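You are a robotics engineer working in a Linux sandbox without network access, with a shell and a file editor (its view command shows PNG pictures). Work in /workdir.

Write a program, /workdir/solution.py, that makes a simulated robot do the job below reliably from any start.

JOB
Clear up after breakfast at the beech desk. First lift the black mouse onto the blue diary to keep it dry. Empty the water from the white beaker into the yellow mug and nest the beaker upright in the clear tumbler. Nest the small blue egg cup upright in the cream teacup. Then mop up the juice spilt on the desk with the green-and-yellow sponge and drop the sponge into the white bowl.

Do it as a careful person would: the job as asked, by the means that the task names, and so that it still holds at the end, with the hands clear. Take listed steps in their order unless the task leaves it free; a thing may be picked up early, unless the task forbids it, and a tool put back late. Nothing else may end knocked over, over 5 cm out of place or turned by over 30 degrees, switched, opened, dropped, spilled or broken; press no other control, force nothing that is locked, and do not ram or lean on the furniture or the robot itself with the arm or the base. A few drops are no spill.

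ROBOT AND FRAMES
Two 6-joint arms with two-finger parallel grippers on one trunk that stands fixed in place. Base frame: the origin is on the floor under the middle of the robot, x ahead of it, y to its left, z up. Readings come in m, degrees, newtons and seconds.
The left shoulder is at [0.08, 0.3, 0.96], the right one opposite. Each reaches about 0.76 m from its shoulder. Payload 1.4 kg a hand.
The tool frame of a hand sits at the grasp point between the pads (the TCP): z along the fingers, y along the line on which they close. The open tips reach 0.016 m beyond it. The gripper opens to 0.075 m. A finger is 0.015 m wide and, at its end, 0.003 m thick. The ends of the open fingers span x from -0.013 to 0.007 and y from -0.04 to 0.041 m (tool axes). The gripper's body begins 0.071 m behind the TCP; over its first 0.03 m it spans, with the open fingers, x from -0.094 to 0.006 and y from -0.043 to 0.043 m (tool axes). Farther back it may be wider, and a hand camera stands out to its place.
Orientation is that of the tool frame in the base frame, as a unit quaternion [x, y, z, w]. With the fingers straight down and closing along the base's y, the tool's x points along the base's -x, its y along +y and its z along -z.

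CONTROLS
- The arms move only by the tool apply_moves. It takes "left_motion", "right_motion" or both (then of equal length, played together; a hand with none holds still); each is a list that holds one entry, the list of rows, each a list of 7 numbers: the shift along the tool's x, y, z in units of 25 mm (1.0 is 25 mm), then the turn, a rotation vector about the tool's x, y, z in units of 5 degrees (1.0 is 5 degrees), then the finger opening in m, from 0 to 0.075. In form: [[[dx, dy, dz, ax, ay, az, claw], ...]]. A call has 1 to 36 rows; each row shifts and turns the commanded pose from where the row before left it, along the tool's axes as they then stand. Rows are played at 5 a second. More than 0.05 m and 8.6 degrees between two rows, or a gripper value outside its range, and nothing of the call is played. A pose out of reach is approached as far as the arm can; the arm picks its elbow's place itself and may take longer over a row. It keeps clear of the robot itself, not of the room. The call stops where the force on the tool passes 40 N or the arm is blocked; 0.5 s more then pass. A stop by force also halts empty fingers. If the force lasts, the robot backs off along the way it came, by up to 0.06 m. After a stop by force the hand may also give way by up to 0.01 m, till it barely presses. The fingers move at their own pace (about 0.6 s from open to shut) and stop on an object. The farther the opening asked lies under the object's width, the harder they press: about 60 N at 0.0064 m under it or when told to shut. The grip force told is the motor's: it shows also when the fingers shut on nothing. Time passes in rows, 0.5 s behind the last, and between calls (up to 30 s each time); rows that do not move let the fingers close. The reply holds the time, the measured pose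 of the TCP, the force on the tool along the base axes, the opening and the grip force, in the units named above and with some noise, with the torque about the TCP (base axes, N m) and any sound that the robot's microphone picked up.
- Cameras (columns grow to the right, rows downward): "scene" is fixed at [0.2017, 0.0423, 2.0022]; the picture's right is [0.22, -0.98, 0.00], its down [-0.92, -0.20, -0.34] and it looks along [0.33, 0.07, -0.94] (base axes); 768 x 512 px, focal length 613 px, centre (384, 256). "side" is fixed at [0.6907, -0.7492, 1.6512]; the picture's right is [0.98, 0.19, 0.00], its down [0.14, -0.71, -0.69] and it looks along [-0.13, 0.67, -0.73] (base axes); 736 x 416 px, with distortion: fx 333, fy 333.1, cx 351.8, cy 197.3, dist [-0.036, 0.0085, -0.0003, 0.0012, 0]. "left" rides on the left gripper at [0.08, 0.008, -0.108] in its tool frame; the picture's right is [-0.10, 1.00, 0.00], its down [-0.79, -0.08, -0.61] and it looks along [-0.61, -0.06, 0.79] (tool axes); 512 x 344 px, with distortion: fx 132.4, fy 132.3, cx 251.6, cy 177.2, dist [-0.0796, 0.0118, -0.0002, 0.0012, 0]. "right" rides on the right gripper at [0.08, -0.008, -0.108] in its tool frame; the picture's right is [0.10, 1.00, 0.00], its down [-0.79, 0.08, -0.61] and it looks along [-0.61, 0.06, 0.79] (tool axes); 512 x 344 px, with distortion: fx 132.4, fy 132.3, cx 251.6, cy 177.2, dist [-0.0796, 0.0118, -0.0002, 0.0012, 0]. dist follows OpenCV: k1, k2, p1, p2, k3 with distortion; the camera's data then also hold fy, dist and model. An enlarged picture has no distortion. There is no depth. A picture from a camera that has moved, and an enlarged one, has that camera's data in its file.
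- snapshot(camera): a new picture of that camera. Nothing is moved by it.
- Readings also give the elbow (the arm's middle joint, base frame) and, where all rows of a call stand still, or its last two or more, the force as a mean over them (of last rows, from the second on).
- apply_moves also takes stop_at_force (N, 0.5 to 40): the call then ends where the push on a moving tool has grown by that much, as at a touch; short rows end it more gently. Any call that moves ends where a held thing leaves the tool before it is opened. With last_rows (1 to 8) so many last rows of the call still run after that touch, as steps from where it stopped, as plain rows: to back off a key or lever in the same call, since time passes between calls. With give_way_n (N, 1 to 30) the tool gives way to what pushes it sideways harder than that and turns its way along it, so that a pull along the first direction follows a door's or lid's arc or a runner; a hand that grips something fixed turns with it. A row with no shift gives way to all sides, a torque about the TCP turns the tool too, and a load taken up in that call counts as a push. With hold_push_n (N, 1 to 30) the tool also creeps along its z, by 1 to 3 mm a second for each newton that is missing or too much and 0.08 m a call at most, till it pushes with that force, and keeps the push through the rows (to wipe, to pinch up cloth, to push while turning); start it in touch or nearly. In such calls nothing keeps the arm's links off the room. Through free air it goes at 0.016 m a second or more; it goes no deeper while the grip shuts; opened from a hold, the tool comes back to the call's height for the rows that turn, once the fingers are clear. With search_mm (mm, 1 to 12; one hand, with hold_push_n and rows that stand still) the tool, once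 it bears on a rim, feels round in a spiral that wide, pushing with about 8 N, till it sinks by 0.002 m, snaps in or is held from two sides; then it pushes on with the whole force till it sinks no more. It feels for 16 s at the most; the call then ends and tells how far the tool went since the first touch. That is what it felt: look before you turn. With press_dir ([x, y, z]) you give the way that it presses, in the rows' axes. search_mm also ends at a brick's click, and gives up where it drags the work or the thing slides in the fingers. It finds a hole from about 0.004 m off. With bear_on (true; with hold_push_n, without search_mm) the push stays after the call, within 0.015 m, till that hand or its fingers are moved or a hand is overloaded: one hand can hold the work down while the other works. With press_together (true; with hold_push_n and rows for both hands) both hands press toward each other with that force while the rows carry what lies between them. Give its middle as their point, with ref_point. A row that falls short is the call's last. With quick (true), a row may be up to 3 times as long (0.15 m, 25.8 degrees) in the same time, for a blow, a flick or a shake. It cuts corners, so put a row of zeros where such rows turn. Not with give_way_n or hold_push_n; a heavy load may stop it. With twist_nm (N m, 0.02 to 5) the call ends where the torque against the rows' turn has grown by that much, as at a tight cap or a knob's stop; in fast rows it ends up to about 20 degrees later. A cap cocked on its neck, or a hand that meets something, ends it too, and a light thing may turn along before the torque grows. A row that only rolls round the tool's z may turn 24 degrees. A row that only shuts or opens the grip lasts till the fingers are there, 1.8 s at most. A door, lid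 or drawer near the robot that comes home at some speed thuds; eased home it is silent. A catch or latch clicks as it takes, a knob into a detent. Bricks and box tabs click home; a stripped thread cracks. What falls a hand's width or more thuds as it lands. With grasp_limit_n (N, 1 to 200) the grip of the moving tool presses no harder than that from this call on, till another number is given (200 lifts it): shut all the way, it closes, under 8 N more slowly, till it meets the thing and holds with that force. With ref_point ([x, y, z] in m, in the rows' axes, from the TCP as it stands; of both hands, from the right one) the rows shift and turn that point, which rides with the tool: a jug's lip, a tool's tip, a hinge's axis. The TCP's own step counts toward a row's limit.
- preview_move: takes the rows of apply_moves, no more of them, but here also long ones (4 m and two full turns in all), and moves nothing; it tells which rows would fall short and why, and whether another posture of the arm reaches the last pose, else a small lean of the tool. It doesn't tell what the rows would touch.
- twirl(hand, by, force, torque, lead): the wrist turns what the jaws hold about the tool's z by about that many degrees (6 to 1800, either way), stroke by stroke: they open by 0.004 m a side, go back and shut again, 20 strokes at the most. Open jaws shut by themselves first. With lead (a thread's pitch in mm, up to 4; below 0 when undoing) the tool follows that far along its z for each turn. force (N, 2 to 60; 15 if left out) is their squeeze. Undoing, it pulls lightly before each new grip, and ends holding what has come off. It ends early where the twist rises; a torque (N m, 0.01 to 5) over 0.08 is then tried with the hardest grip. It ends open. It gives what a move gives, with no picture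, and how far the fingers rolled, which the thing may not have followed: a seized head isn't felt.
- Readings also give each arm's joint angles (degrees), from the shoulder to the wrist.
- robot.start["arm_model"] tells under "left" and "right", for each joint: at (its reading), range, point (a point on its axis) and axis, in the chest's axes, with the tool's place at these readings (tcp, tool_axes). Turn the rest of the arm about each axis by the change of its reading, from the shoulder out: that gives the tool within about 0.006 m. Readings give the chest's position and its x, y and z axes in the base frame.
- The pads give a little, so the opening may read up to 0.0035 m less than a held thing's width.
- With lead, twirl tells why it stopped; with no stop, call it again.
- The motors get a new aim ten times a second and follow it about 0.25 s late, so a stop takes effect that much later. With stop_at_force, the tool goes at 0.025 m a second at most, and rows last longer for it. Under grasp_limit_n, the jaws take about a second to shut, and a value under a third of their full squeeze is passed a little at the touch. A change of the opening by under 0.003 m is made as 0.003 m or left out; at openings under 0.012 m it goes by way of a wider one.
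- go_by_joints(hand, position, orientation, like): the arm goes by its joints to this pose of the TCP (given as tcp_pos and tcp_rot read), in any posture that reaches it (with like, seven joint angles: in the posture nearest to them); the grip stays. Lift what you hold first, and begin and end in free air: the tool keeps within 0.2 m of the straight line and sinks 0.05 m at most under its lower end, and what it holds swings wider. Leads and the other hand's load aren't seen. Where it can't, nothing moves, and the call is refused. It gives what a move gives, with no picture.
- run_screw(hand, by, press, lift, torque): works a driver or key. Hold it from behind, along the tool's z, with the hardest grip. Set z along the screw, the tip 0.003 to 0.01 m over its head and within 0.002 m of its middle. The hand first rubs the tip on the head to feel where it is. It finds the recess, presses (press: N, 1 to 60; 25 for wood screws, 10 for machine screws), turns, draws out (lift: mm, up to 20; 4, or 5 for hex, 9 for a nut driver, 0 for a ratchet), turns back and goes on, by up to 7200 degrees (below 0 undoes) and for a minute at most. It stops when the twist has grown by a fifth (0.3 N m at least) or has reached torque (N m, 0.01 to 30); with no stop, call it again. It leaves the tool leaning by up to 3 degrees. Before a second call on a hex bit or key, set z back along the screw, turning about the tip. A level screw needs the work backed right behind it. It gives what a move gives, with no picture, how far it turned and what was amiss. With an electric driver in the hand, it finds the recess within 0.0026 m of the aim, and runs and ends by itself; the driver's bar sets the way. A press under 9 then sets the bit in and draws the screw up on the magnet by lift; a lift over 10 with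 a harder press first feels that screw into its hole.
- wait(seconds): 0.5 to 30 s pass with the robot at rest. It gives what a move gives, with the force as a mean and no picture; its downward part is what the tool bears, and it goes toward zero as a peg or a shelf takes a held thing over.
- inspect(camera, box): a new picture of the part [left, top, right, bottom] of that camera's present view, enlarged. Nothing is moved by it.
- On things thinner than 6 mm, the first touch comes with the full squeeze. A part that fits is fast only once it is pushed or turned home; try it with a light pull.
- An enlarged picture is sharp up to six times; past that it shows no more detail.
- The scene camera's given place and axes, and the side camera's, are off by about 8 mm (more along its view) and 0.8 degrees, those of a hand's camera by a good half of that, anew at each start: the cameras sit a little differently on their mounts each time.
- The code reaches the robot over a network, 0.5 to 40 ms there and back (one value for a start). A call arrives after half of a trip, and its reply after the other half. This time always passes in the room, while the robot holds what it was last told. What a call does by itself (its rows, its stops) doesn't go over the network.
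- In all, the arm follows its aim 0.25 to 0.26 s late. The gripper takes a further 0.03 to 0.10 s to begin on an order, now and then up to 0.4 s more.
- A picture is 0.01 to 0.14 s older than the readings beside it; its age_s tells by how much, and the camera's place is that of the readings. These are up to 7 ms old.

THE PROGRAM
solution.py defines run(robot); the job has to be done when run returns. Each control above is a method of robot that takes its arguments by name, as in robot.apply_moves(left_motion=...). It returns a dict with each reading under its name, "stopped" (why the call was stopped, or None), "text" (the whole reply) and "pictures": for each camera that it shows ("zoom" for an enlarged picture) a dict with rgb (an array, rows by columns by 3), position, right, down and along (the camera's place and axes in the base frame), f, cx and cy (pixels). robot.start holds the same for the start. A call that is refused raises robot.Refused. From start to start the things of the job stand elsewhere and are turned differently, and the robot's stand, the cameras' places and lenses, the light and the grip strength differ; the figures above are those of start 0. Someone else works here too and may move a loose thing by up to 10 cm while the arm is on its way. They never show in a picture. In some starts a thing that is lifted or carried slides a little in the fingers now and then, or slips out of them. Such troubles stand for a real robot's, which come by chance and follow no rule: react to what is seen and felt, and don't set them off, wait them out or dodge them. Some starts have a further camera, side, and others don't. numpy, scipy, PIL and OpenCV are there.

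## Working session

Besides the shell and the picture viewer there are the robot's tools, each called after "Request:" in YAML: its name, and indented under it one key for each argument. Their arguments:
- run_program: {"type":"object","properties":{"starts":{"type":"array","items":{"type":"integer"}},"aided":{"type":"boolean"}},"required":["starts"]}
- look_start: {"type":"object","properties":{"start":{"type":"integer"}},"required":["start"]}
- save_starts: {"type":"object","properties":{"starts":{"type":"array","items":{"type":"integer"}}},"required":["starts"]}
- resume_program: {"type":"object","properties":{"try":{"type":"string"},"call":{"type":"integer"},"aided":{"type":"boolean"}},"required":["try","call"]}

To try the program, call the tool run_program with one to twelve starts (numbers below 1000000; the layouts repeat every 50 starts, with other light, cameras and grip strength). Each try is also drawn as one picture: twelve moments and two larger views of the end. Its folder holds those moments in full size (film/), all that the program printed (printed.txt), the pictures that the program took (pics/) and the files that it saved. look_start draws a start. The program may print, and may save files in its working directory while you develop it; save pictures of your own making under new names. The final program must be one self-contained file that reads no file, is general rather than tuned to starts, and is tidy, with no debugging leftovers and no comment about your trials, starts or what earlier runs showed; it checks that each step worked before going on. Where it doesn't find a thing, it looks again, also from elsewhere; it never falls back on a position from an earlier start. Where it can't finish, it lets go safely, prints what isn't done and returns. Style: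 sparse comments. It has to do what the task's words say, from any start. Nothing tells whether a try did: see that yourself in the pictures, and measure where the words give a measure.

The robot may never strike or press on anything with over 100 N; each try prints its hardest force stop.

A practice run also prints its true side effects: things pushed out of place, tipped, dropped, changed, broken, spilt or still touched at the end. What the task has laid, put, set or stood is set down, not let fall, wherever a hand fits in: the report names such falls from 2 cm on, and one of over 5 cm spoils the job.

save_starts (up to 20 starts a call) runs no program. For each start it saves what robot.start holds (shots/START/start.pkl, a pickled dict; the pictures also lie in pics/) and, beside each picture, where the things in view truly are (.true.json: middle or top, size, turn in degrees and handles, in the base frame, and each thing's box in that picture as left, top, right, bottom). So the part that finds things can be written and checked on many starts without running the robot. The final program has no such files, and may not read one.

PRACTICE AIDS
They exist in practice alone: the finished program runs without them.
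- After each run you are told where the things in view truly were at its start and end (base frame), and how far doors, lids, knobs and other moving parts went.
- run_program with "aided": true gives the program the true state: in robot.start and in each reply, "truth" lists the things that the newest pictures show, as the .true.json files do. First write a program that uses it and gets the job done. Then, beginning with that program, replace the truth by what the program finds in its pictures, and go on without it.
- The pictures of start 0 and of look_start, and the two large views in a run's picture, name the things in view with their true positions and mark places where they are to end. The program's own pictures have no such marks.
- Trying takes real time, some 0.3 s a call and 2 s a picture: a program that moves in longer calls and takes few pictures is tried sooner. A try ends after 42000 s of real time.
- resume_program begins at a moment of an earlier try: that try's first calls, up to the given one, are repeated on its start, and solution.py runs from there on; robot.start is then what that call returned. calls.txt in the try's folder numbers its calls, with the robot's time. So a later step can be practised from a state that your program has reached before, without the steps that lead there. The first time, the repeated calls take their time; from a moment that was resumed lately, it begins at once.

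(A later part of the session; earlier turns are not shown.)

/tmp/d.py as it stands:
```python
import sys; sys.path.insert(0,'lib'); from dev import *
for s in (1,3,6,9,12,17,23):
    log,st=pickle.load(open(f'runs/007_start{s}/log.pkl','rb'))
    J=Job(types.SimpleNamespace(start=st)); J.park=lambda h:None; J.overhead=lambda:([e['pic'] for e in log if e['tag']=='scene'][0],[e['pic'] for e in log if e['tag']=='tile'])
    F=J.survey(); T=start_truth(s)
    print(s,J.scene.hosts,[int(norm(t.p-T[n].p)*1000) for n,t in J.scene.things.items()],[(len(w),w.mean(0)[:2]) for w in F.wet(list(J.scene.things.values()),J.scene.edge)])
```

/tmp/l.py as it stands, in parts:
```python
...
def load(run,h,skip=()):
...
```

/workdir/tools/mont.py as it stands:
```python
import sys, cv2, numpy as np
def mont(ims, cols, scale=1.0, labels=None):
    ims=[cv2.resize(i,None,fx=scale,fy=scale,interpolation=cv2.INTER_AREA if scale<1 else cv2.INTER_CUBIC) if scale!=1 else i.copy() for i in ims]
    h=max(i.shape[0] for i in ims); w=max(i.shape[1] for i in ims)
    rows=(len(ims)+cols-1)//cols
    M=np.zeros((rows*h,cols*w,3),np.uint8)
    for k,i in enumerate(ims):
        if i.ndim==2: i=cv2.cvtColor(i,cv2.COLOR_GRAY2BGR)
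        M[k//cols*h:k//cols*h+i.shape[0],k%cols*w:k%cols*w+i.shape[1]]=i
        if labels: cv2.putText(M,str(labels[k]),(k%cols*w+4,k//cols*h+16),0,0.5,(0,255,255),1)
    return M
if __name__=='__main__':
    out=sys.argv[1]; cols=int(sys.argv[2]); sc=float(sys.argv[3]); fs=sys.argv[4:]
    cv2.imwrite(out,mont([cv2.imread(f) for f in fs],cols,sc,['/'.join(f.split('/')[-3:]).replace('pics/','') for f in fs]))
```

```bash
cd /workdir; for s in 3 9 12 5; do echo "--- $s"; grep -E "==|!!|survey|SOUND|grip" runs/011_start$s/log.txt | cut -c1-150; tail -1 runs/011_start$s/log.txt; done; ls runs/011_start3 | head -80 | tr '\n' ' '
```

```text
--- 3
   3.5 survey001 [] wet 850 missing [] dia(523,-489,4) bow(540,432) tea(582,-200) mug(589,-64) tum(567,161) bea(589,51) egg(510,-351) mou(622,-345,155
  20.6 == grasp right mouse
  31.2   grip r 0.0 -> 64.9 F 25.7
  32.9 == put right diary
  43.1   grip r 75.0 -> 74.9 F 0.0
  48.0 survey012 ['mouse'] wet 850 missing [] dia(523,-490,4) bow(540,432) tea(582,-200) mug(589,-64) tum(567,161) bea(589,51) egg(510,-351) mou(527,-
  48.0 == grasp right beaker
  61.9   grip r 0.0 -> 63.3 F 29.6
  63.6 == pour right 
  86.8 == put right tumbler
  98.1   grip r 73.7 -> 73.7 F 0.0
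 103.9 survey026 ['beaker', 'mouse'] wet 850 missing [] dia(523,-490,4) bow(540,432) tea(582,-200) mug(589,-64) tum(567,161) bea(572,161) egg(510,-351
 103.9 == grasp right egg cup
 116.2   grip r 0.0 -> 48.1 F 16.3
 117.9 == put right teacup
 129.6   grip r 59.1 -> 59.2 F 0.0
 134.3 survey036 ['beaker', 'egg cup', 'mouse'] wet 850 missing [] dia(523,-490,4) bow(540,432) tea(582,-200) mug(589,-64) tum(567,161) bea(572,161) e
 134.3 == grasp left sponge
 152.1   grip l 0.0 -> 36.7 F 7.0
 153.8 == mop left 
 153.8 == wipe left 
 170.2 == wipe left 
 182.3 == wipe left 
 193.8 survey048 ['beaker', 'egg cup', 'mouse'] wet 0 missing ['sponge'] dia(523,-490,4) bow(540,432) tea(582,-200) mug(589,-64) tum(567,161) bea(572,
 193.8 == put left bowl
 205.4   grip l 75.0 -> 75.0 F 0.1
 209.9 survey052 ['beaker', 'egg cup', 'mouse', 'sponge'] wet 0 missing [] dia(523,-490,4) bow(540,432) tea(582,-200) mug(589,-64) tum(567,161) bea(57
 209.9 {'apply_moves': [94, 2306], 'snapshots': [6, 18], 'inspects': [36, 71], 'inspectl': [16, 37], 'inspectr': [32, 69], 'wait': [1, 31]}
--- 9
   4.3 survey001 [] wet 848 missing [] dia(520,-538,4) bow(634,470) tea(550,-249) mug(529,-80) tum(514,77) bea(659,-48) egg(506,-393) mou(625,-404,84)
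  21.3 == nudge right mouse
  40.0 survey007 [] wet 848 missing [] dia(520,-538,4) bow(634,470) tea(550,-249) mug(529,-80) tum(514,77) bea(659,-48) egg(506,-393) mou(615,-374,34)
  40.0 == grasp right mouse
  52.8   grip r 0.0 -> 64.9 F 27.3
  54.3 == put right diary
  65.2   grip r 75.0 -> 74.8 F 0.2
  70.0 survey016 ['mouse'] wet 848 missing [] dia(520,-538,4) bow(634,470) tea(550,-249) mug(529,-80) tum(514,77) bea(659,-48) egg(507,-393) mou(529,-
  70.0 == grasp left beaker
  84.0   grip l 0.0 -> 62.0 F 27.5
  85.7 == pour left 
 111.2 == put left tumbler
 121.4   grip l 72.4 -> 72.4 F 0.1
 126.1 survey029 ['beaker', 'mouse'] wet 848 missing [] dia(520,-538,4) bow(634,470) tea(550,-249) mug(529,-80) tum(514,77) bea(515,77) egg(507,-393) 
 126.1 == grasp right egg cup
 139.3   grip r 0.0 -> 48.0 F 16.4
 141.0 == put right teacup
 155.5   grip r 58.7 -> 58.7 F 0.0
 159.9 survey039 ['beaker', 'egg cup', 'mouse'] wet 848 missing [] dia(520,-538,4) bow(634,470) tea(551,-249) mug(529,-80) tum(514,77) bea(515,77) egg
 159.9 == grasp left sponge
 174.9   grip l 0.0 -> 34.1 F 6.8
 176.7 == mop left 
 176.7 == wipe left 
 194.7 == wipe left 
 209.4 survey048 ['beaker', 'egg cup', 'mouse'] wet 0 missing ['sponge'] dia(520,-538,4) bow(634,470) tea(551,-249) mug(529,-80) tum(514,77) bea(515,7
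 209.4 == put left bowl
 222.1   grip l 75.0 -> 75.0 F 0.0
 227.2 survey052 ['beaker', 'egg cup', 'mouse', 'sponge'] wet 0 missing [] dia(520,-538,4) bow(634,470) tea(551,-249) mug(529,-80) tum(514,77) bea(515
 227.2 {'apply_moves': [93, 2380], 'snapshots': [7, 16], 'inspects': [42, 78], 'inspectl': [25, 59], 'inspectr': [22, 44], 'wait': [1, 31]}
--- 12
   4.1 survey001 [] wet 815 missing [] dia(542,-509,4) bow(539,470) tea(652,-218) mug(539,-63) tum(578,138) bea(586,36) egg(547,-352) mou(655,-380,1) 
  20.9 == grasp right mouse
  35.6   grip r 0.0 -> 64.5 F 28.7
  37.3 == put right diary
  47.5   grip r 75.0 -> 75.0 F 0.0
  52.6 survey015 ['mouse'] wet 815 missing ['egg cup'] dia(542,-509,4) bow(539,470) tea(652,-218) mug(539,-63) tum(578,138) bea(586,36) mou(552,-509,0
  52.6 == grasp left beaker
  65.2   grip l 0.0 -> 61.9 F 28.4
  67.0 == pour left 
  93.2 == put left tumbler
 105.7   grip l 72.5 -> 72.5 F 0.0
 110.4 survey029 ['beaker', 'mouse'] wet 815 missing ['egg cup'] dia(542,-509,4) bow(539,470) tea(652,-218) mug(537,-62) tum(578,138) bea(581,139) mou
 122.7 == grasp right egg cup
 126.4 !! Trouble the egg cup is not where it was
 129.1 survey034 ['beaker', 'mouse'] wet 815 missing ['egg cup'] dia(542,-509,4) bow(539,470) tea(652,-218) mug(537,-62) tum(578,138) bea(581,139) mou
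 141.3 == grasp right egg cup
 152.4   grip r 0.0 -> 47.0 F 16.6
 154.2 == put right teacup
 166.5   grip r 58.0 -> 58.0 F 0.0
 171.6 survey046 ['beaker', 'egg cup', 'mouse'] wet 815 missing [] dia(542,-509,4) bow(539,470) tea(652,-218) mug(537,-62) tum(578,138) bea(581,139) e
 171.6 == grasp left sponge
 176.0 !! Trouble the sponge is not where it was
 179.2 survey048 ['beaker', 'egg cup', 'mouse'] wet 815 missing [] dia(542,-509,4) bow(539,470) tea(652,-218) mug(537,-62) tum(578,138) bea(581,139) e
 179.2 == grasp left sponge
 183.6 !! Trouble the sponge is not where it was
 186.8 survey050 ['beaker', 'egg cup', 'mouse'] wet 815 missing [] dia(542,-509,4) bow(539,470) tea(652,-218) mug(537,-62) tum(578,138) bea(581,139) e
 186.8 == grasp left sponge
 201.1   grip l 0.0 -> 30.0 F 7.4
 203.1 == mop left 
 203.1 == wipe left 
 221.0 == wipe left 
 232.5 == wipe left 
 244.5 survey060 ['beaker', 'egg cup', 'mouse'] wet 0 missing ['sponge'] dia(542,-509,4) bow(539,470) tea(652,-218) mug(537,-62) tum(578,138) bea(581,
 244.5 == put left bowl
 256.3   grip l 75.0 -> 75.0 F 0.1
 260.9 survey064 ['beaker', 'egg cup', 'mouse', 'sponge'] wet 0 missing [] dia(542,-509,4) bow(539,470) tea(652,-218) mug(537,-62) tum(578,138) bea(58
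 260.9 {'apply_moves': [110, 2546], 'snapshots': [9, 22], 'inspects': [27, 53], 'inspectl': [31, 66], 'inspectr': [26, 49], 'wait': [1, 35]}
--- 5
   3.5 survey001 [] wet 829 missing [] dia(516,-391,4) bow(548,544) tea(590,-127) mug(534,27) tum(503,187) bea(655,196) egg(475,-206) mou(633,-244,14)
  21.0 == grasp right mouse
  31.4   grip r 0.0 -> 65.0 F 29.5
  32.9 == put right diary
  43.6   grip r 75.0 -> 74.9 F 0.1
  48.3 survey012 ['mouse'] wet 829 missing [] dia(516,-392,4) bow(548,544) tea(590,-127) mug(534,27) tum(503,187) bea(655,196) egg(475,-206) mou(522,-
  48.3 == grasp left beaker
  61.4   grip l 0.0 -> 62.9 F 27.6
  63.1 == pour left 
  88.5 == put left tumbler
  99.2   grip l 73.3 -> 73.3 F 0.1
 103.5 survey025 ['beaker', 'mouse'] wet 829 missing [] dia(516,-392,4) bow(548,544) tea(590,-127) mug(534,27) tum(503,187) bea(507,184) egg(475,-206)
 103.5 == grasp right egg cup
 115.8   grip r 0.0 -> 47.9 F 18.3
 117.3 == put right teacup
 128.7   grip r 58.9 -> 58.9 F 0.1
 133.6 survey035 ['beaker', 'egg cup', 'mouse'] wet 829 missing [] dia(516,-392,4) bow(548,544) tea(590,-127) mug(534,27) tum(503,187) bea(507,184) eg
 133.6 == grasp left sponge
 148.0   grip l 0.0 -> 40.3 F 6.6
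 149.8 == mop left 
 149.8 == wipe left 
 167.7 == wipe left 
 182.2 survey044 ['beaker', 'egg cup', 'mouse'] wet 0 missing ['sponge'] dia(516,-392,4) bow(548,544) tea(590,-127) mug(534,27) tum(503,187) bea(507,1
 182.2 == put left bowl
 194.6   grip l 75.0 -> 74.9 F 0.1
 199.7 survey048 ['beaker', 'egg cup', 'mouse', 'sponge'] wet 0 missing [] dia(516,-392,4) bow(548,544) tea(590,-127) mug(534,27) tum(503,187) bea(507
 199.7 {'apply_moves': [86, 2209], 'snapshots': [6, 14], 'inspects': [36, 76], 'inspectl': [25, 62], 'inspectr': [19, 42], 'wait': [1, 40]}
calls.txt film film.png log.txt look002.jpg look003.jpg look004.jpg look005.jpg look006.jpg look007.jpg look008.jpg look009.jpg look010.jpg look011.jpg look013.jpg look014.jpg look015.jpg look016.jpg look017.jpg look018.jpg look019.jpg look020.jpg look021.jpg look022.jpg look023.jpg look024.jpg look025.jpg look027.jpg look028.jpg look029.jpg look030.jpg look031.jpg look032.jpg look033.jpg look034.jpg look035.jpg look037.jpg look038.jpg look039.jpg look040.jpg look041.jpg look042.jpg look043.jpg look044.jpg look045.jpg look046.jpg look047.jpg look049.jpg look050.jpg look051.jpg moves.pkl pics pics.pkl printed.txt solution.py survey001.jpg survey012.jpg survey026.jpg survey036.jpg survey048.jpg survey052.jpg 
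```

View /workdir/runs/011_start12/film.png

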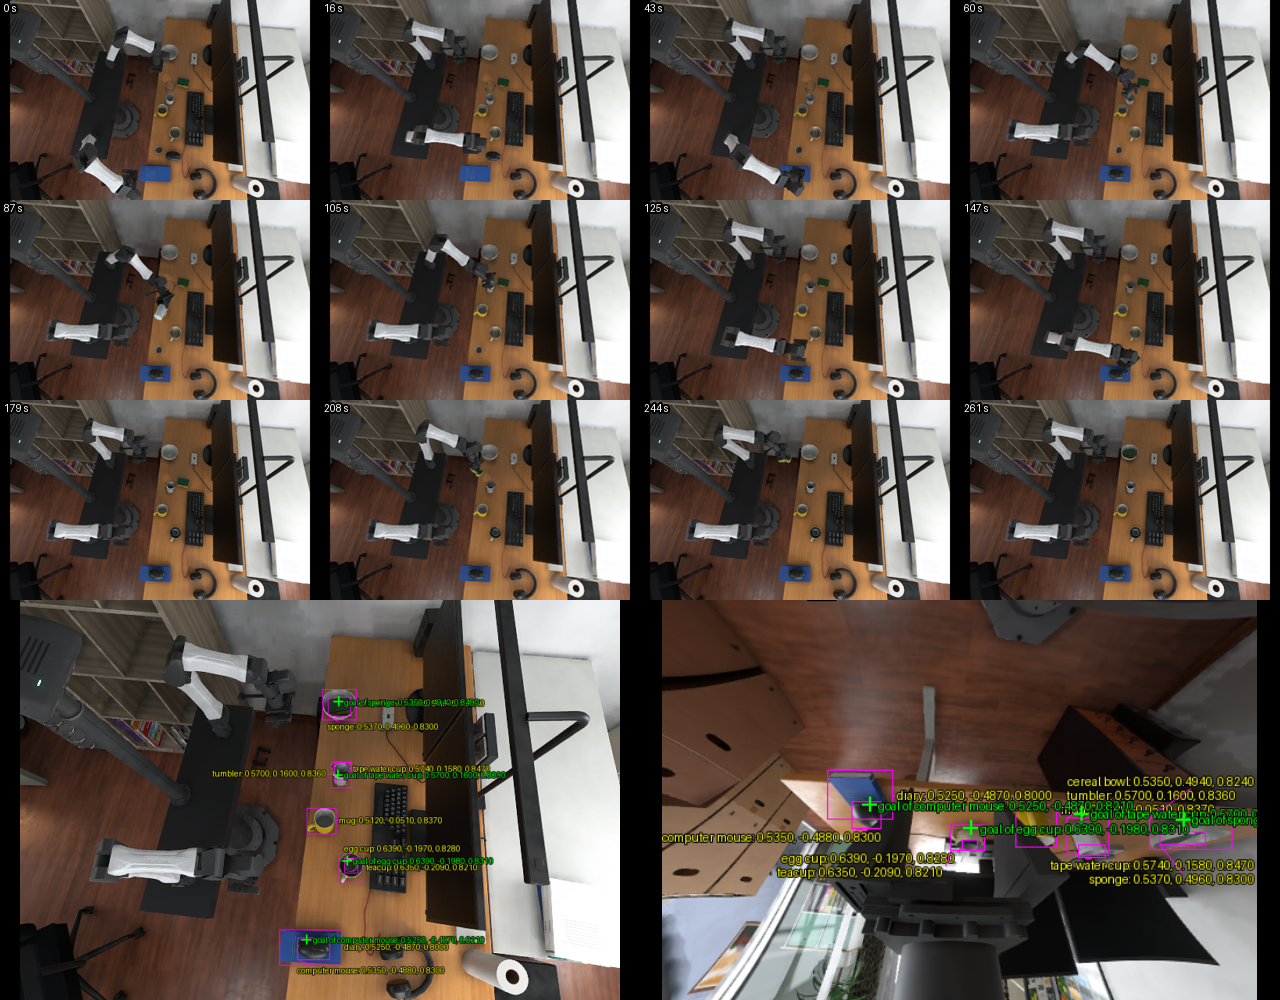

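```bash
cd /workdir; r=runs/011_start12; sed -n '/survey015/,/survey046/p' $r/log.txt | cut -c1-230; python3 tools/mont.py view/a.png 1 0.9 $r/survey001.jpg $r/survey015.jpg $r/survey064.jpg
```

```text
  52.6 survey015 ['mouse'] wet 815 missing ['egg cup'] dia(542,-509,4) bow(539,470) tea(652,-218) mug(539,-63) tum(578,138) bea(586,36) mou(552,-509,0) spo(683,211,-7)
  52.6 == grasp left beaker
  59.8   move l 3 [586.5  36.4 928.5] [-47.6  55.    0. ] err [-0.8  0.5 -2.6] 0.2 F [-5.9  2.   0.2]
  59.8 look016 l d[ 4.9  1.4 -4.5] r[0.4 0.4 0.7] f[-1.5  1.2] bea:0.79/85 mug:0.76/55 tum:0.52/47
  61.1   move l 1 [584.9  37.6 905.5] [-47.6  55.    0. ] err [ 1.1 -0.3  1.7] 0.3 F [ 5.1 -1.5  1.3]
  61.1 look017 l d[0.2 1.3 0.7] r[-0.1  0.  -0.1] f[0.1 1.2] bea:0.91/82 mug:0.76/52
  62.7   move l 1 [585.   38.8 873.5] [-47.6  55.    0. ] err [-0.2 -0.5 -0.3] 0.3 F [-2.   0.1  1.8]
  62.7 look018 l d[0.3 1.3 0.2] r[0.1 0.1 0.1] f[ 0.7 -0.4] bea:0.96/64 mug:0.54/41
  65.2   grip l 0.0 -> 61.9 F 28.4
  67.0   move l 1 [586.2  40.9 904.1] [-47.6  54.8   0.1] err [ -5.4   3.3 -14.1] 2.0 F [-1.5  0.6 -3.7]
  67.0 look019 l d[-1.5 -0.4 -1.4] r[-0.3  0.4 -0.3] held[-0.3 -0.1 84.5][-0.1  1.3  0.2] w61.9 bea:0.94/64 mug:0.74/44
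  67.0 == pour left 
  73.4   move l 2 [ 481.8 -112.  1010. ] [10.  56.1 -0.1] err [ 2.1 -2.3  1.1] 0.9 F [-4.6  9.6 -5.8]
  73.4 look020 l d[-0.4 -0.7  1.3] r[ 0.7 -0.2 -0.5] f[0.6 0. ] held[ 0.2 -0.1 84. ][ 0.  0. -0.] w61.9 bea:0.96/64 mug:0.94/34 tea:0.57/25 spo:0.49/34 tum:0.77/90
  75.8   move l 1 [ 511.5 -139.8  914. ] [10.  56.1 -0.1] err [1.  0.7 3. ] 0.4 F [-3.1  1.4 -0.5]
  75.8 look021 l d[-0.2 -1.3 -1.1] r[-0.6 -0.  -0.2] f[-0.5 -0.1] held[ 0.5 -0.2 83.9][ 0.1  0.1 -0.1] w61.9 bea:0.98/64 mug:0.90/50 tea:0.79/16 spo:0.42/35
  77.1   move l 1 [ 511.3 -140.   913.9] [10.  56.2  0.1] err [-1.  -0.8  0.5] 0.5 F [-8.  13.2 -4.2]
  77.1 look022 l d[0.6 0.8 0.5] r[ 0.1 -0.1  0.1] f[-1.2 -1.3] held[ 0.5 -0.1 83.9][ 0.  -0.2 -0. ] w61.9 bea:0.97/64 mug:0.87/48 tea:0.67/18 spo:0.38/35
  79.4   move l 1 [ 516.8 -122.8  937.3] [ 10.9  48.4 -12.8] err [-0.4  2.4 -4.6] 0.9 F [  9.8 -12.5  -1.3]
  79.4 look023 l d[-1.8 -1.4 -2. ] r[0.3 0.3 0. ] f[0.8 1.2] held[ 0.5 -0.1 83.8][ 0.  -0.2 -0.1] w61.9 bea:0.97/64 mug:0.89/41 spo:0.44/33
  87.1   move l 6 [536.5 -69.7 951.5] [ 95.2 -63.8 -56.4] err [ 3.  -1.   9.3] 1.6 F [ 0.2 -0.1  1.5]
  89.1 look024 l d[ 0.8 -3.5  2.7] r[ 0.4 -0.7  0.4] held[ 0.8  0.3 85. ][-0.  -0.5  0.1] w61.5 bea:0.93/64 mug:0.72/17 mou:0.70/30 dia:0.75/44
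  93.2   move l 7 [ 511.2 -139.6  915. ] [10.  55.3  0.1] err [-0.5 -1.2  4.3] 0.5 F [ 0.2 -1.1 -0.1]
  93.2 == put left tumbler
  97.1   move l 2 [ 540.7  150.  1010. ] [-18.   55.3   0.1] err [-0.9  0.3  2. ] 0.2 F [ 5.3 -0.9  1.1]
  97.1 look025 l d[-0.1 -0.2 -1. ] r[-0.4  0.6 -0.2] f[0.7 1.6] held[ 0.8 -0.  84.4][-0.  -0.3  0. ] w61.5 bea:0.97/64 spo:0.67/48 mug:0.86/55 mou:0.55/16 dia:0.61/21 tum:1.00/50
  98.6   move l 1 [579.5 139.8 987. ] [-18.   55.3   0.1] err [-2.1 -0.3 -2.6] 0.5 F [-8.3  2.  -2.6]
  98.6 look026 l d[1.3 1.  1.6] r[ 0.1 -0.   0.2] f[-0.1 -0.6] held[ 1.2  0.1 84.1][ 0.  -0.  -0.1] w61.5 bea:0.97/64 spo:0.61/61 mug:0.91/62 tea:0.70/17 dia:0.73/18 tum:1.00/59
  99.9   move l 1 [579.7 138.9 978.1] [-18.   54.9   0.2] err [0.6 0.2 0.6] 0.0 F [0.1 1.1 1.4]
  99.9 look027 l d[0.2 0.1 0. ] r[0.1 0.1 0. ] f[ 0.4 -0.1] held[ 1.3 -0.3 84. ][-0.  -0.1  0.1] w61.5 bea:1.00/64 spo:0.65/61 mug:0.88/61 tea:0.64/17 dia:0.71/17 tum:1.00/57
 102.2   move l 1 [580.2 138.4 918. ] [-18.   54.8   0.1] err [-0.5 -1.1  1. ] 0.4 F [0.4 0.9 1.3]
 102.2 look028 l d[-0.2  0.9 -0.5] r[0.  0.4 0.2] f[0. 0.] held[ 1.3 -0.3 84. ][0. 0. 0.] w61.5 spo:0.65/51 mug:0.66/60
 103.7   move l 1 [580.2 138.4 898. ] [-18.   54.8   0.1] err [-1.1 -0.5 -0.1] 0.3 F [ 0.6 -0.3  1.8]
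 105.7   grip l 72.5 -> 72.5 F 0.0
 107.6   move l 1 [581.4 138.2 960.4] [-18.   55.3   0. ] err [0.8 1.1 0.6] 0.6 F [-0.6  0.  -3.1]
 110.4   move l 3 [300. 300. 960.] [-0. 15.  0.] err [ 1.1 -0.2  3.3] 0.9 F [ 3.4 -1.1  2.2]
 110.4 survey029 ['beaker', 'mouse'] wet 815 missing ['egg cup'] dia(542,-509,4) bow(539,470) tea(652,-218) mug(537,-62) tum(578,138) bea(581,139) mou(552,-509,0) spo(683,211,-7)
 114.4   move l 3 [ 560.  300. 1030.] [-0. 38.  0.] err [ 1.  -1.3  0.2] 0.3 F [-7.3 -0.3 -3.3]
 114.4 look030 l d[-0.9 -3.   1.5] r[-0.3 -0.7 -0. ] bea:0.86/53 bow:1.00/59 spo:0.81/33 tea:0.50/17 tum:0.68/90
 117.3   move l 3 [300. 300. 960.] [-0. 15.  0.] err [-0.6 -0.1  2.5] 0.6 F [ 0.  -1.1 -1.4]
 119.8   move r 3 [ 560. -300. 1030.] [-0. 38.  0.] err [3.3 0.3 1.6] 0.5 F [-9.1  0.7 -5.1]
 119.8 look031 r d[-0.3  3.1 -1.4] r[-0.4 -0.   0.2] mou:0.64/43 tea:1.00/30 mug:1.00/46 spo:0.70/27 dia:0.96/41
 122.7   move r 3 [ 300. -300.  960.] [-0. 15.  0.] err [-0.9  0.3  2.6] 0.5 F [-1.1  0.5 -0.6]
 122.7 == grasp right egg cup
 125.1   move r 2 [ 546.6 -351.   930. ] [ 1. 35.  0.] err [ 0.1 -0.9 -1.6] 0.3 F [-8.9  1.3 -1.6]
 125.1 look032 r d[1.1 0.3 0.6] r[ 0.   0.1 -0. ] f[0.4 0.2] egg:0.93/44 mou:0.69/79 tea:0.94/25 mug:1.00/34 dia:0.81/54
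 126.4   move r 1 [ 547.1 -350.8  898. ] [ 1. 35. -0.] err [-0.1 -1.2  0.1] 0.4 F [-1.4  0.1  2.3]
 126.4 !! Trouble the egg cup is not where it was
 126.4 look033 r d[-0.4 -0.9 -0. ] r[ 0.1 -0.  -0.1] f[0. 0.] egg:0.06/47 mou:0.63/71 tea:0.95/22 mug:1.00/31 dia:0.87/53
 129.1   move r 3 [ 300. -300.  960.] [-0. 15.  0.] err [0.6 1.  1.9] 0.3 F [ 2.7 -0.5  1.8]
 129.1 survey034 ['beaker', 'mouse'] wet 815 missing ['egg cup'] dia(542,-509,4) bow(539,470) tea(652,-218) mug(537,-62) tum(578,138) bea(581,139) mou(552,-509,0) spo(683,211,-7)
 133.1   move l 3 [ 560.  300. 1030.] [-0. 38.  0.] err [ 1.2 -1.  -0.6] 0.5 F [-7.9 -0.6 -5.4]
 133.1 look035 l d[-0.3 -0.1  0.1] r[-0.  -0.1  0. ] bow:1.00/61 bea:0.86/52 spo:0.78/33 tea:0.57/16 tum:0.68/90
 135.9   move l 3 [300. 300. 960.] [-0. 15.  0.] err [-0.9  1.1  2.8] 0.4 F [2.5 0.  2.5]
 138.5   move r 3 [ 560. -300. 1030.] [-0. 38.  0.] err [ 1.5 -1.2 -1.3] 0.2 F [-7.6  1.6 -4.3]
 138.5 look036 r d[ 0.4  0.5 -0.8] r[0.  0.1 0.3] mou:0.59/44 tea:1.00/29 mug:1.00/48 spo:0.57/28 dia:0.95/41
 141.3   move r 3 [ 300. -300.  960.] [-0. 15.  0.] err [-1.1  1.4  2.8] 0.4 F [ 2.4 -0.4  2.4]
 141.3 == grasp right egg cup
 144.1   move r 2 [ 613.1 -402.5  930. ] [-38.5  35.   -0. ] err [ 0.2  0.4 -0.8] 0.2 F [-0.1  0.  -0.2]
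 144.1 look037 r d[-0.7  3.   0.3] r[-0.   0.1 -0.2] f[0.3 0. ] egg:0.81/43 mou:0.67/63 tea:1.00/23 dia:0.93/68
 145.4   move r 1 [ 613.4 -402.5  898. ] [-38.5  35.   -0. ] err [0.8 1.1 0.3] 0.3 F [1.3 0.2 2.4]
 145.4 look038 r d[0.3 0.5 0.5] r[-0.1 -0.1 -0.1] f[-0.1  0. ] egg:0.85/46 mou:0.74/68 dia:0.96/68
 146.8   move r 1 [ 613.3 -402.4  875. ] [-38.5  35.    0. ] err [-1.1 -0.7  0.4] 0.4 F [-0.4 -0.1  1.4]
 146.8 look039 r d[ 0.3 -0.2  0.1] r[-0. -0. -0.] f[0.1 0.2] egg:0.93/50 mou:0.74/70 dia:0.88/73
 148.5   move r 1 [ 613.4 -402.3  843. ] [-38.5  35.    0. ] err [-0.3  0.1  0.4] 0.3 F [-5.6  0.6  1.6]
 148.5 look040 r d[ 0.3  0.3 -0.4] r[ 0.2 -0.3 -0.2] f[0.  1.1] egg:0.92/51 mou:0.88/73 dia:0.45/59
 152.4   grip r 0.0 -> 47.0 F 16.6
 154.2   move r 1 [ 613.5 -402.3  874. ] [-38.6  34.9   0.3] err [-3.9  0.3 -7.9] 1.3 F [ 0.   0.5 -3.8]
 154.2 look041 r d[-0.6 -0.4 -1.3] r[-0.2  0.2  0.1] held[ 0.6  0.2 53.5][ 0.1 -0.6 -0.1] w47.0 egg:0.92/38 mou:0.74/67 dia:0.73/70
 154.2 == put right teacup
 157.9   move r 2 [ 612.8 -223.4  970. ] [ 6.  34.3  0.4] err [ 0.8 -1.2  1.4] 0.3 F [-12.3  -2.5  -5.8]
 157.9 look042 r d[ 2.  -3.7 -0.7] r[-0.1 -0.2 -0.1] f[0.2 2.6] held[ 1.4 -0.  53.3][ 0. -0. -0.] w47.0 egg:0.99/38 tea:1.00/27 mug:1.00/48 spo:0.59/35
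 159.6   move r 1 [ 652.6 -215.4  925.5] [ 6.  34.3  0.4] err [-0.4 -1.6  1.5] 0.4 F [-7.3 -0.8 -2. ]
 159.6 look043 r d[-1.2  0.3  0.2] r[-0.3 -0.1  0.2] f[-0.2  1. ] held[ 1.5 -0.2 53. ][-0.  -0.1  0. ] w47.0 egg:0.97/37 tea:1.00/38 mug:1.00/32 spo:0.64/29
 160.8   move r 1 [ 653.2 -214.6  917. ] [ 6.  34.2  0.4] err [ 0.6 -1.2  1.7] 0.4 F [ 0.   0.  -0.5]
 160.8 look044 r d[-0.4  0.2  0.4] r[0. 0. 0.] f[0.1 0.1] held[ 2.3 -0.1 52.2][ 0.  -0.  -0.1] w47.0 egg:0.97/38 tea:1.00/40 mug:1.00/25 spo:0.58/27
 162.9   move r 1 [ 654.1 -214.4  869.2] [ 6.  34.2  0.5] err [-1.3 -1.4 -3.4] 0.6 F [ 3.5 -0.1  0.2]
 162.9 look045 r d[0.4 0.1 1. ] r[ 0.6  0.2 -0.2] f[-0.3  0.6] held[ 2.3 -0.1 52.2][0. 0. 0.] w47.0 tea:0.95/34 spo:0.81/23
 164.5   move r 1 [ 653.8 -213.8  846.2] [ 6.  34.2  0.5] err [-0.3 -0.1  3.6] 0.4 F [-1.2  0.1  3.3]
 166.5   grip r 58.0 -> 58.0 F 0.0
 168.7   move r 1 [ 654.9 -214.   911.1] [ 6.1 34.8  0.6] err [ 1.6 -1.6  4.2] 0.7 F [5.1 1.2 0.4]
 171.6   move r 3 [ 300. -300.  960.] [-0. 15.  0.] err [0.3 1.9 5.4] 0.9 F [ 0.   1.5 -1.1]
 171.6 survey046 ['beaker', 'egg cup', 'mouse'] wet 815 missing [] dia(542,-509,4) bow(539,470) tea(652,-218) mug(537,-62) tum(578,138) bea(581,139) egg(652,-217) mou(552,-509,0) spo(683,211,-7)
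```

View /workdir/view/a.png

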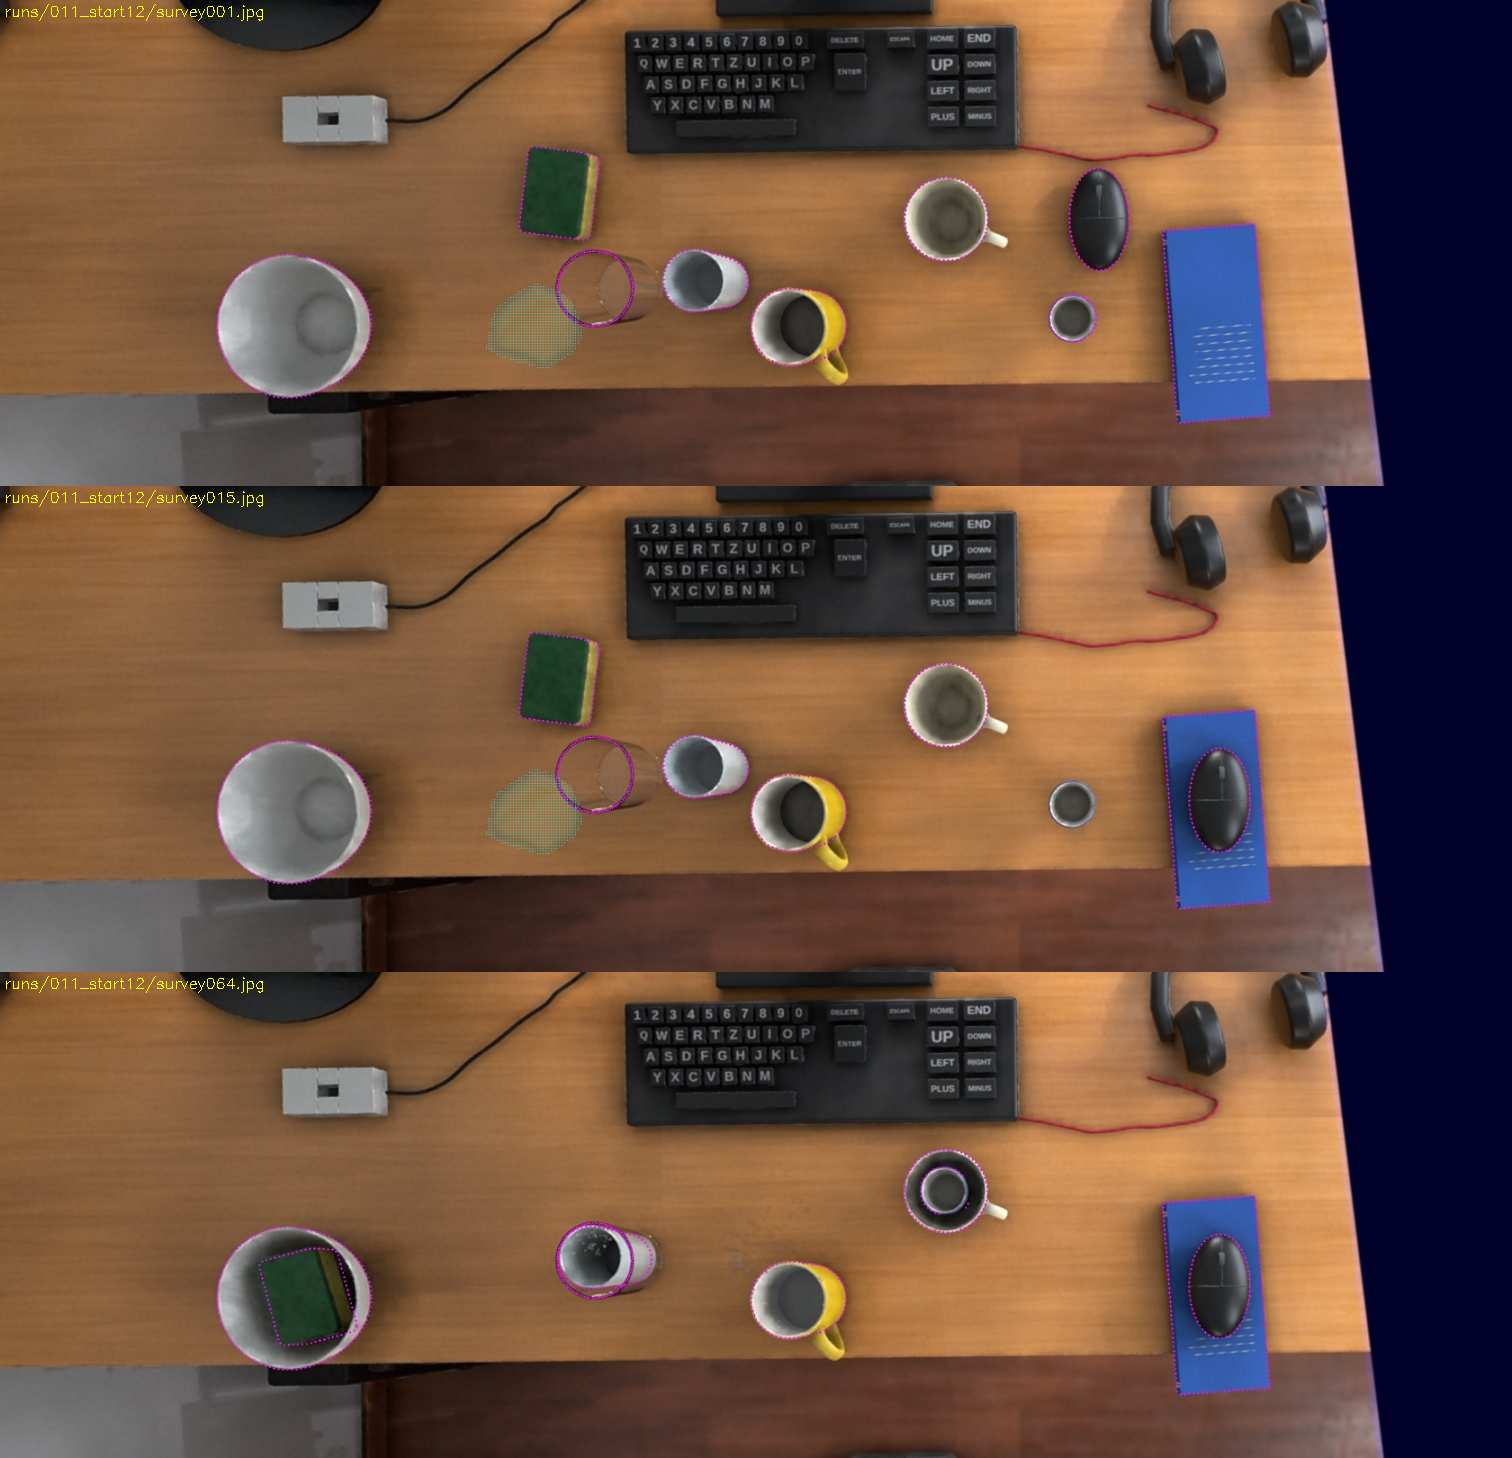

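```bash
cd /workdir; r=runs/011_start12; sed -n '/survey046/,/== mop/p' $r/log.txt | cut -c1-200; python3 tools/mont.py view/a.png 3 0.9 $r/look032.jpg $r/look033.jpg $r/look047.jpg $r/look049.jpg $r/look051.jpg $r/look052.jpg $r/look023.jpg $r/look024.jpg $r/look053.jpg
```

```text
 171.6 survey046 ['beaker', 'egg cup', 'mouse'] wet 815 missing [] dia(542,-509,4) bow(539,470) tea(652,-218) mug(537,-62) tum(578,138) bea(581,139) egg(652,-217) mou(552,-509,0) spo(683,211,-7)
 171.6 == grasp left sponge
 176.0   move l 2 [683.4 210.7 930. ] [-1. 40. -0.] err [ 2.5 -0.3  1.6] 0.5 F [-15.    2.6  -4. ]
 176.0 !! Trouble the sponge is not where it was
 176.0 look047 l d[ 0.4  1.6 -1.5] r[ 0.1  0.2 -0.2] f[0. 0.] bea:0.37/54 spo:0.14/70 tum:0.43/38
 179.2   move l 3 [300. 300. 960.] [-0. 15.  0.] err [-0.6  0.   0.4] 0.2 F [ 3.1 -0.5 -0.2]
 179.2 survey048 ['beaker', 'egg cup', 'mouse'] wet 815 missing [] dia(542,-509,4) bow(539,470) tea(652,-218) mug(537,-62) tum(578,138) bea(581,139) egg(652,-217) mou(552,-509,0) spo(683,211,-7)
 179.2 == grasp left sponge
 183.6   move l 2 [683.4 210.7 930. ] [-1. 40. -0.] err [ 0.2 -0.4 -1.7] 0.3 F [-14.6   2.4  -4.3]
 183.6 !! Trouble the sponge is not where it was
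 183.6 look049 l d[ 0.   0.1 -0. ] r[ 0.  0. -0.] f[0. 0.] bea:0.47/57 spo:0.25/68 tum:0.24/39
 186.8   move l 3 [300. 300. 960.] [-0. 15.  0.] err [-0.3  0.9  0.3] 0.2 F [ 5.2 -1.5  2.6]
 186.8 survey050 ['beaker', 'egg cup', 'mouse'] wet 815 missing [] dia(542,-509,4) bow(539,470) tea(652,-218) mug(537,-62) tum(578,138) bea(581,139) egg(652,-217) mou(552,-509,0) spo(683,211,-7)
 186.8 == grasp left sponge
 191.2   move l 2 [683.4 210.7 930. ] [-1. 40.  0.] err [-1.4  0.  -5.4] 0.6 F [-14.7   2.2  -3.3]
 191.2 look051 l d[-5.2 -0.1 -3.1] r[0.1 0.4 0. ] f[0. 0.] bea:0.39/58 spo:0.30/65 tum:0.25/41
 192.8   move l 1 [683.4 210.7 870.5] [-1. 40.  0.] err [-1.1  1.3 -4.1] 0.6 F [ 5.2 -1.1  2.3]
 192.8 look052 l d[ 3.6 -1.3  6.1] r[-0.1 -0.4  0. ] f[-1.3  1.8] bea:0.87/58 spo:0.95/71
 194.4   move l 1 [682.1 212.4 847.5] [-1.2 40.  -0. ] err [-1.5 -0.1 -1.7] 0.4 F [ 4.6 -0.6 -2. ]
 194.4 look053 l d[ 0.1 -0.1 -0.4] r[-0.  -0.1  0.1] f[0.8 0.7] bea:0.87/67 spo:0.77/64
 196.0   move l 1 [682.9 213.1 815.5] [-1.2 40.  -0. ] err [-0.2 -0.5  3.5] 0.4 F [-0.7  0.   1.3]
 196.0 look054 l d[ 1.5  0.4 -0.6] r[-0.1  0.1 -0. ] f[-1.9  0. ] bea:0.88/45 spo:0.63/55
 201.1   grip l 0.0 -> 30.0 F 7.4
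 203.1   move l 1 [687.3 211.8 853.7] [-1.2 40.9 -0.2] err [-1.2 -1.6 -2.8] 0.5 F [ 0.8  1.2 -2. ]
 203.1 look055 l d[-0.   0.2 -0.6] r[0. 0. 0.] held[ 5.  -0.4 33.6][ 0.1 -0.5  0.3] w27.3 spo:0.53/59 spo:0.48/55 bea:0.92/61
 203.1 == mop left 
```

View /workdir/view/a.png

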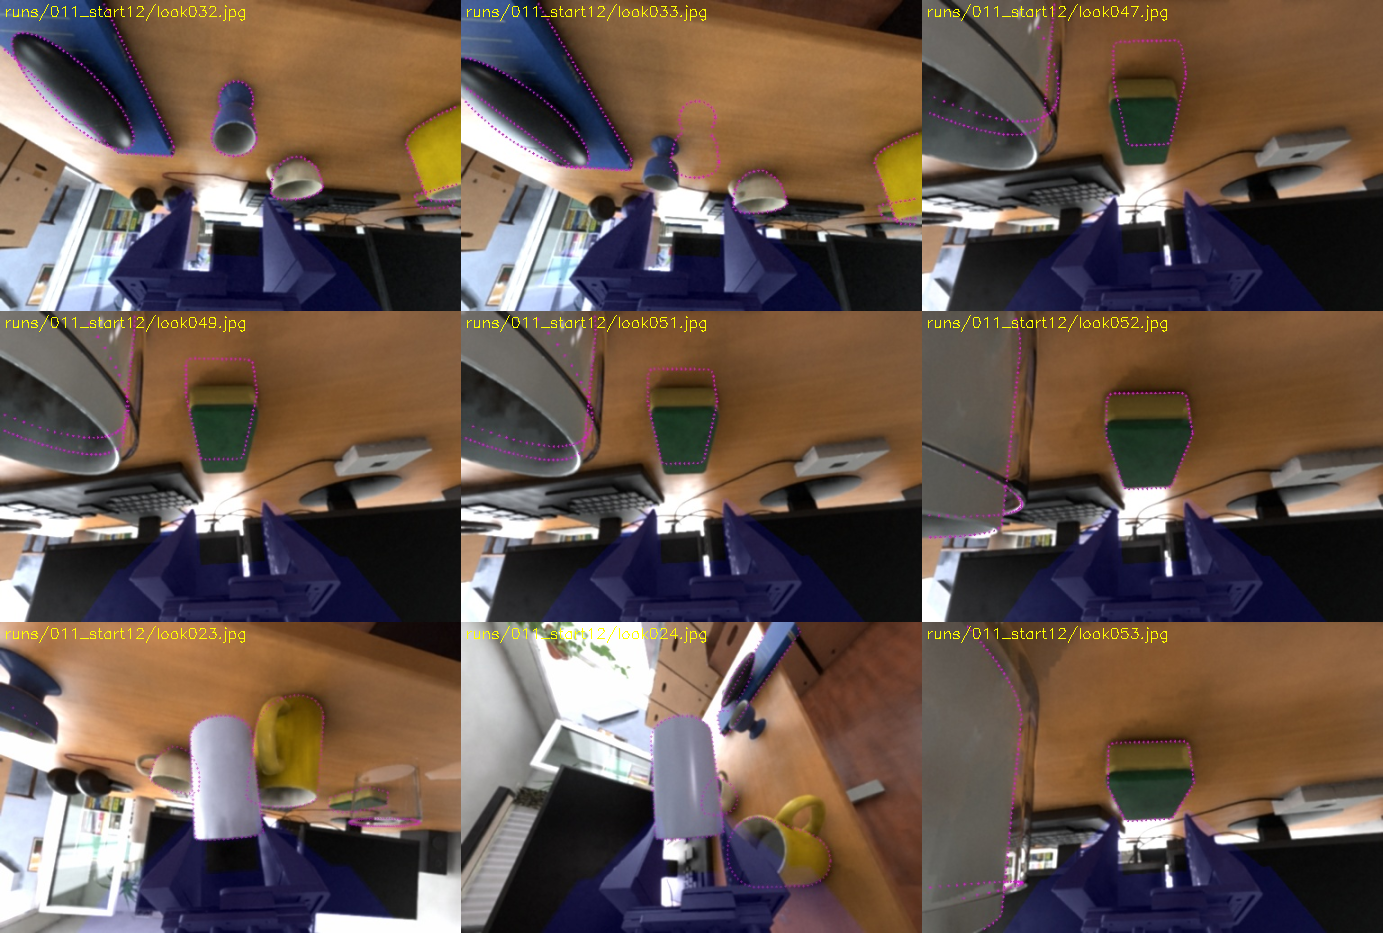

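```bash
cd /workdir; export OMP_NUM_THREADS=1; cat > /tmp/a.py <<'E'
import sys; sys.path.insert(0,'/workdir/lib')
from dev import *
np.set_printoptions(precision=1,suppress=True,linewidth=200)
pics=pickle.load(open('runs/011_start12/pics.pkl','rb')); moves,st=pickle.load(open('runs/011_start12/moves.pkl','rb'))
for t,n,k,p,tr in pics:
    if n in (47,49,51,52,53,30,35,42) and k['camera']!='scene':
        z=p['zoom']; print(t,n,k,{a:b for a,b in z.items() if a not in('rgb','right','down','along')})
        m=[m for m in moves if m[2].get('time')==t][-1]; h=k['camera']; r=m[2]
        R=Rotation.from_quat(r[h+'_tcp_rot']).as_matrix(); print('   cam in tool',R.T@(np.array(z['position'])-r[h+'_tcp_pos'])*1000, r[h+'_joint angles'], r[h+'_contact_force'], r[h+'_wrist_torque'],'rows',len(m[1][h+'_motion'][0]))
        if n==47: print(np.array(m[1][h+'_motion'][0])); print(r['text'])
E
python3 /tmp/a.py; grep -n "17[0-9]\.\|18[0-4]\." runs/011_start12/calls.txt | cut -c1-150
```

```text
114.4 30 {'camera': 'left', 'box': [60, 0, 450, 262]} {'position': array([0.4, 0.3, 1.1]), 'f': 150.5, 'cx': 253.3, 'cy': 231.2, 'age_s': 0.037}
   cam in tool [  79.9    8.1 -108.3] [-3.1, 22.6, 0.0, 70.3, 45.0, 86.8, -2.2] [-7.3, -0.3, -3.3] [0.06, -0.08, -0.03] rows 10
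133.1 35 {'camera': 'left', 'box': [60, 0, 450, 262]} {'position': array([0.4, 0.3, 1.1]), 'f': 150.5, 'cx': 253.3, 'cy': 231.2, 'age_s': 0.028}
   cam in tool [  79.9    8.  -108.4] [-3.3, 24.0, 0.0, 68.4, 46.7, 87.0, -2.7] [-7.9, -0.6, -5.4] [0.05, -0.08, -0.03] rows 10
157.9 42 {'camera': 'right', 'box': [60, 0, 450, 262]} {'position': array([ 0.5, -0.2,  1. ]), 'f': 150.5, 'cx': 253.3, 'cy': 231.2, 'age_s': 0.028}
   cam in tool [  80.4   -8.2 -108.8] [9.5, 39.7, 0.0, 55.3, 46.7, 91.3, 6.0] [-12.3, -2.5, -5.8] [0.03, -0.05, -0.07] rows 15
176.0 47 {'camera': 'left', 'box': [60, 0, 450, 262]} {'position': array([0.5, 0.2, 1. ]), 'f': 150.5, 'cx': 253.3, 'cy': 231.2, 'age_s': 0.034}
   cam in tool [  80.4    7.6 -108.3] [7.0, 58.0, 0.0, 34.5, 43.6, 93.3, 4.6] [-15.0, 2.6, -4.0] [0.0, -0.07, -0.04] rows 13
[[-0.4 -0.1  0.1  0.  -0.1  0.   0.1]
 [-0.8 -0.2  0.4  0.  -0.2  0.   0.1]
 [-1.1 -0.3  0.5  0.  -0.4  0.   0.1]
 [-1.4 -0.4  0.7  0.  -0.5  0.   0.1]
 [-1.4 -0.4  0.7  0.  -0.5  0.   0.1]
 [-1.3 -0.4  0.8  0.  -0.5  0.   0.1]
 [-1.3 -0.4  0.8  0.  -0.5  0.   0.1]
 [-1.2 -0.4  0.9  0.  -0.5  0.   0.1]
 [-1.2 -0.4  0.9  0.  -0.5  0.   0.1]
 [-1.1 -0.4  1.   0.  -0.4  0.   0.1]
 [-0.8 -0.3  0.8  0.  -0.3  0.   0.1]
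 [-0.5 -0.2  0.5  0.  -0.3  0.   0.1]
 [-0.3 -0.1  0.3  0.  -0.1  0.   0.1]]
time: 176.0
left_tcp_pos: [0.6825, 0.2293, 0.9461]
left_tcp_rot: [0.009, 0.927, -0.012, 0.374]
left_contact_force: [-15.0, 2.6, -4.0]
left_wrist_torque: [0.0, -0.07, -0.04]
left_width: 0.0725
left_gripper_force: 0.1
left_joint angles: [7.0, 58.0, 0.0, 34.5, 43.6, 93.3, 4.6]
left_elbow: [0.3021, 0.27, 1.1001]
right_tcp_pos: [0.2911, -0.2707, 0.9711]
right_tcp_rot: [0.023, 0.985, 0.018, 0.169]
right_contact_force: [2.3, 1.6, 0.0]
right_wrist_torque: [-0.06, -0.06, -0.01]
right_width: 0.075
right_gripper_force: 0.0
right_joint angles: [5.9, -17.4, 0.0, 121.1, 56.7, 90.4, 8.5]
right_elbow: [0.0011, -0.3059, 1.2121]
left joints allow a turn about the tool's z of: [120.0, -110.0]
chest position: [-0.0001, 0.0, 0.9601]
chest axes: [[1.0, 0.0, 0.0], [0.0, 1.0, 0.0], [0.0, 0.0, 1.0]]
183.6 49 {'camera': 'left', 'box': [60, 0, 450, 262]} {'position': array([0.5, 0.2, 1. ]), 'f': 150.5, 'cx': 253.3, 'cy': 231.2, 'age_s': 0.029}
   cam in tool [  80.     8.1 -108.1] [7.1, 57.4, 0.0, 35.8, 43.2, 93.0, 4.9] [-14.6, 2.4, -4.3] [-0.03, -0.1, -0.06] rows 13
191.2 51 {'camera': 'left', 'box': [60, 0, 450, 262]} {'position': array([0.5, 0.2, 1. ]), 'f': 150.5, 'cx': 253.3, 'cy': 231.2, 'age_s': 0.017}
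   cam in tool [  79.5    8.  -108.3] [7.1, 57.5, 0.0, 36.2, 43.4, 93.3, 4.9] [-14.7, 2.2, -3.3] [0.0, -0.11, -0.06] rows 12
192.8 52 {'camera': 'left', 'box': [60, 0, 450, 262]} {'position': array([0.6, 0.2, 0.9]), 'f': 150.5, 'cx': 253.3, 'cy': 231.2, 'age_s': 0.032}
   cam in tool [  79.4    7.6 -108.3] [6.9, 57.9, 0.0, 48.1, 30.7, 93.0, 4.9] [5.2, -1.1, 2.3] [-0.04, 0.06, 0.0] rows 5
194.4 53 {'camera': 'left', 'box': [60, 0, 450, 262]} {'position': array([0.5, 0.2, 0.9]), 'f': 150.5, 'cx': 253.3, 'cy': 231.2, 'age_s': 0.027}
   cam in tool [  79.7    7.7 -108.4] [6.8, 57.1, 0.0, 55.6, 24.2, 92.9, 4.5] [4.6, -0.6, -2.0] [-0.01, -0.03, 0.05] rows 5
134:134 171.6 s apply_moves
135:135 171.6 s snapshot
136:136 171.6 s inspect
137:137 171.7 s inspect
138:138 171.7 s inspect
139:139 176.0 s apply_moves
140:140 176.0 s inspect
141:141 179.2 s apply_moves
142:142 179.2 s snapshot
143:143 179.2 s inspect
144:144 179.3 s inspect
145:145 179.3 s inspect
146:146 183.6 s apply_moves
147:147 183.6 s inspect
```

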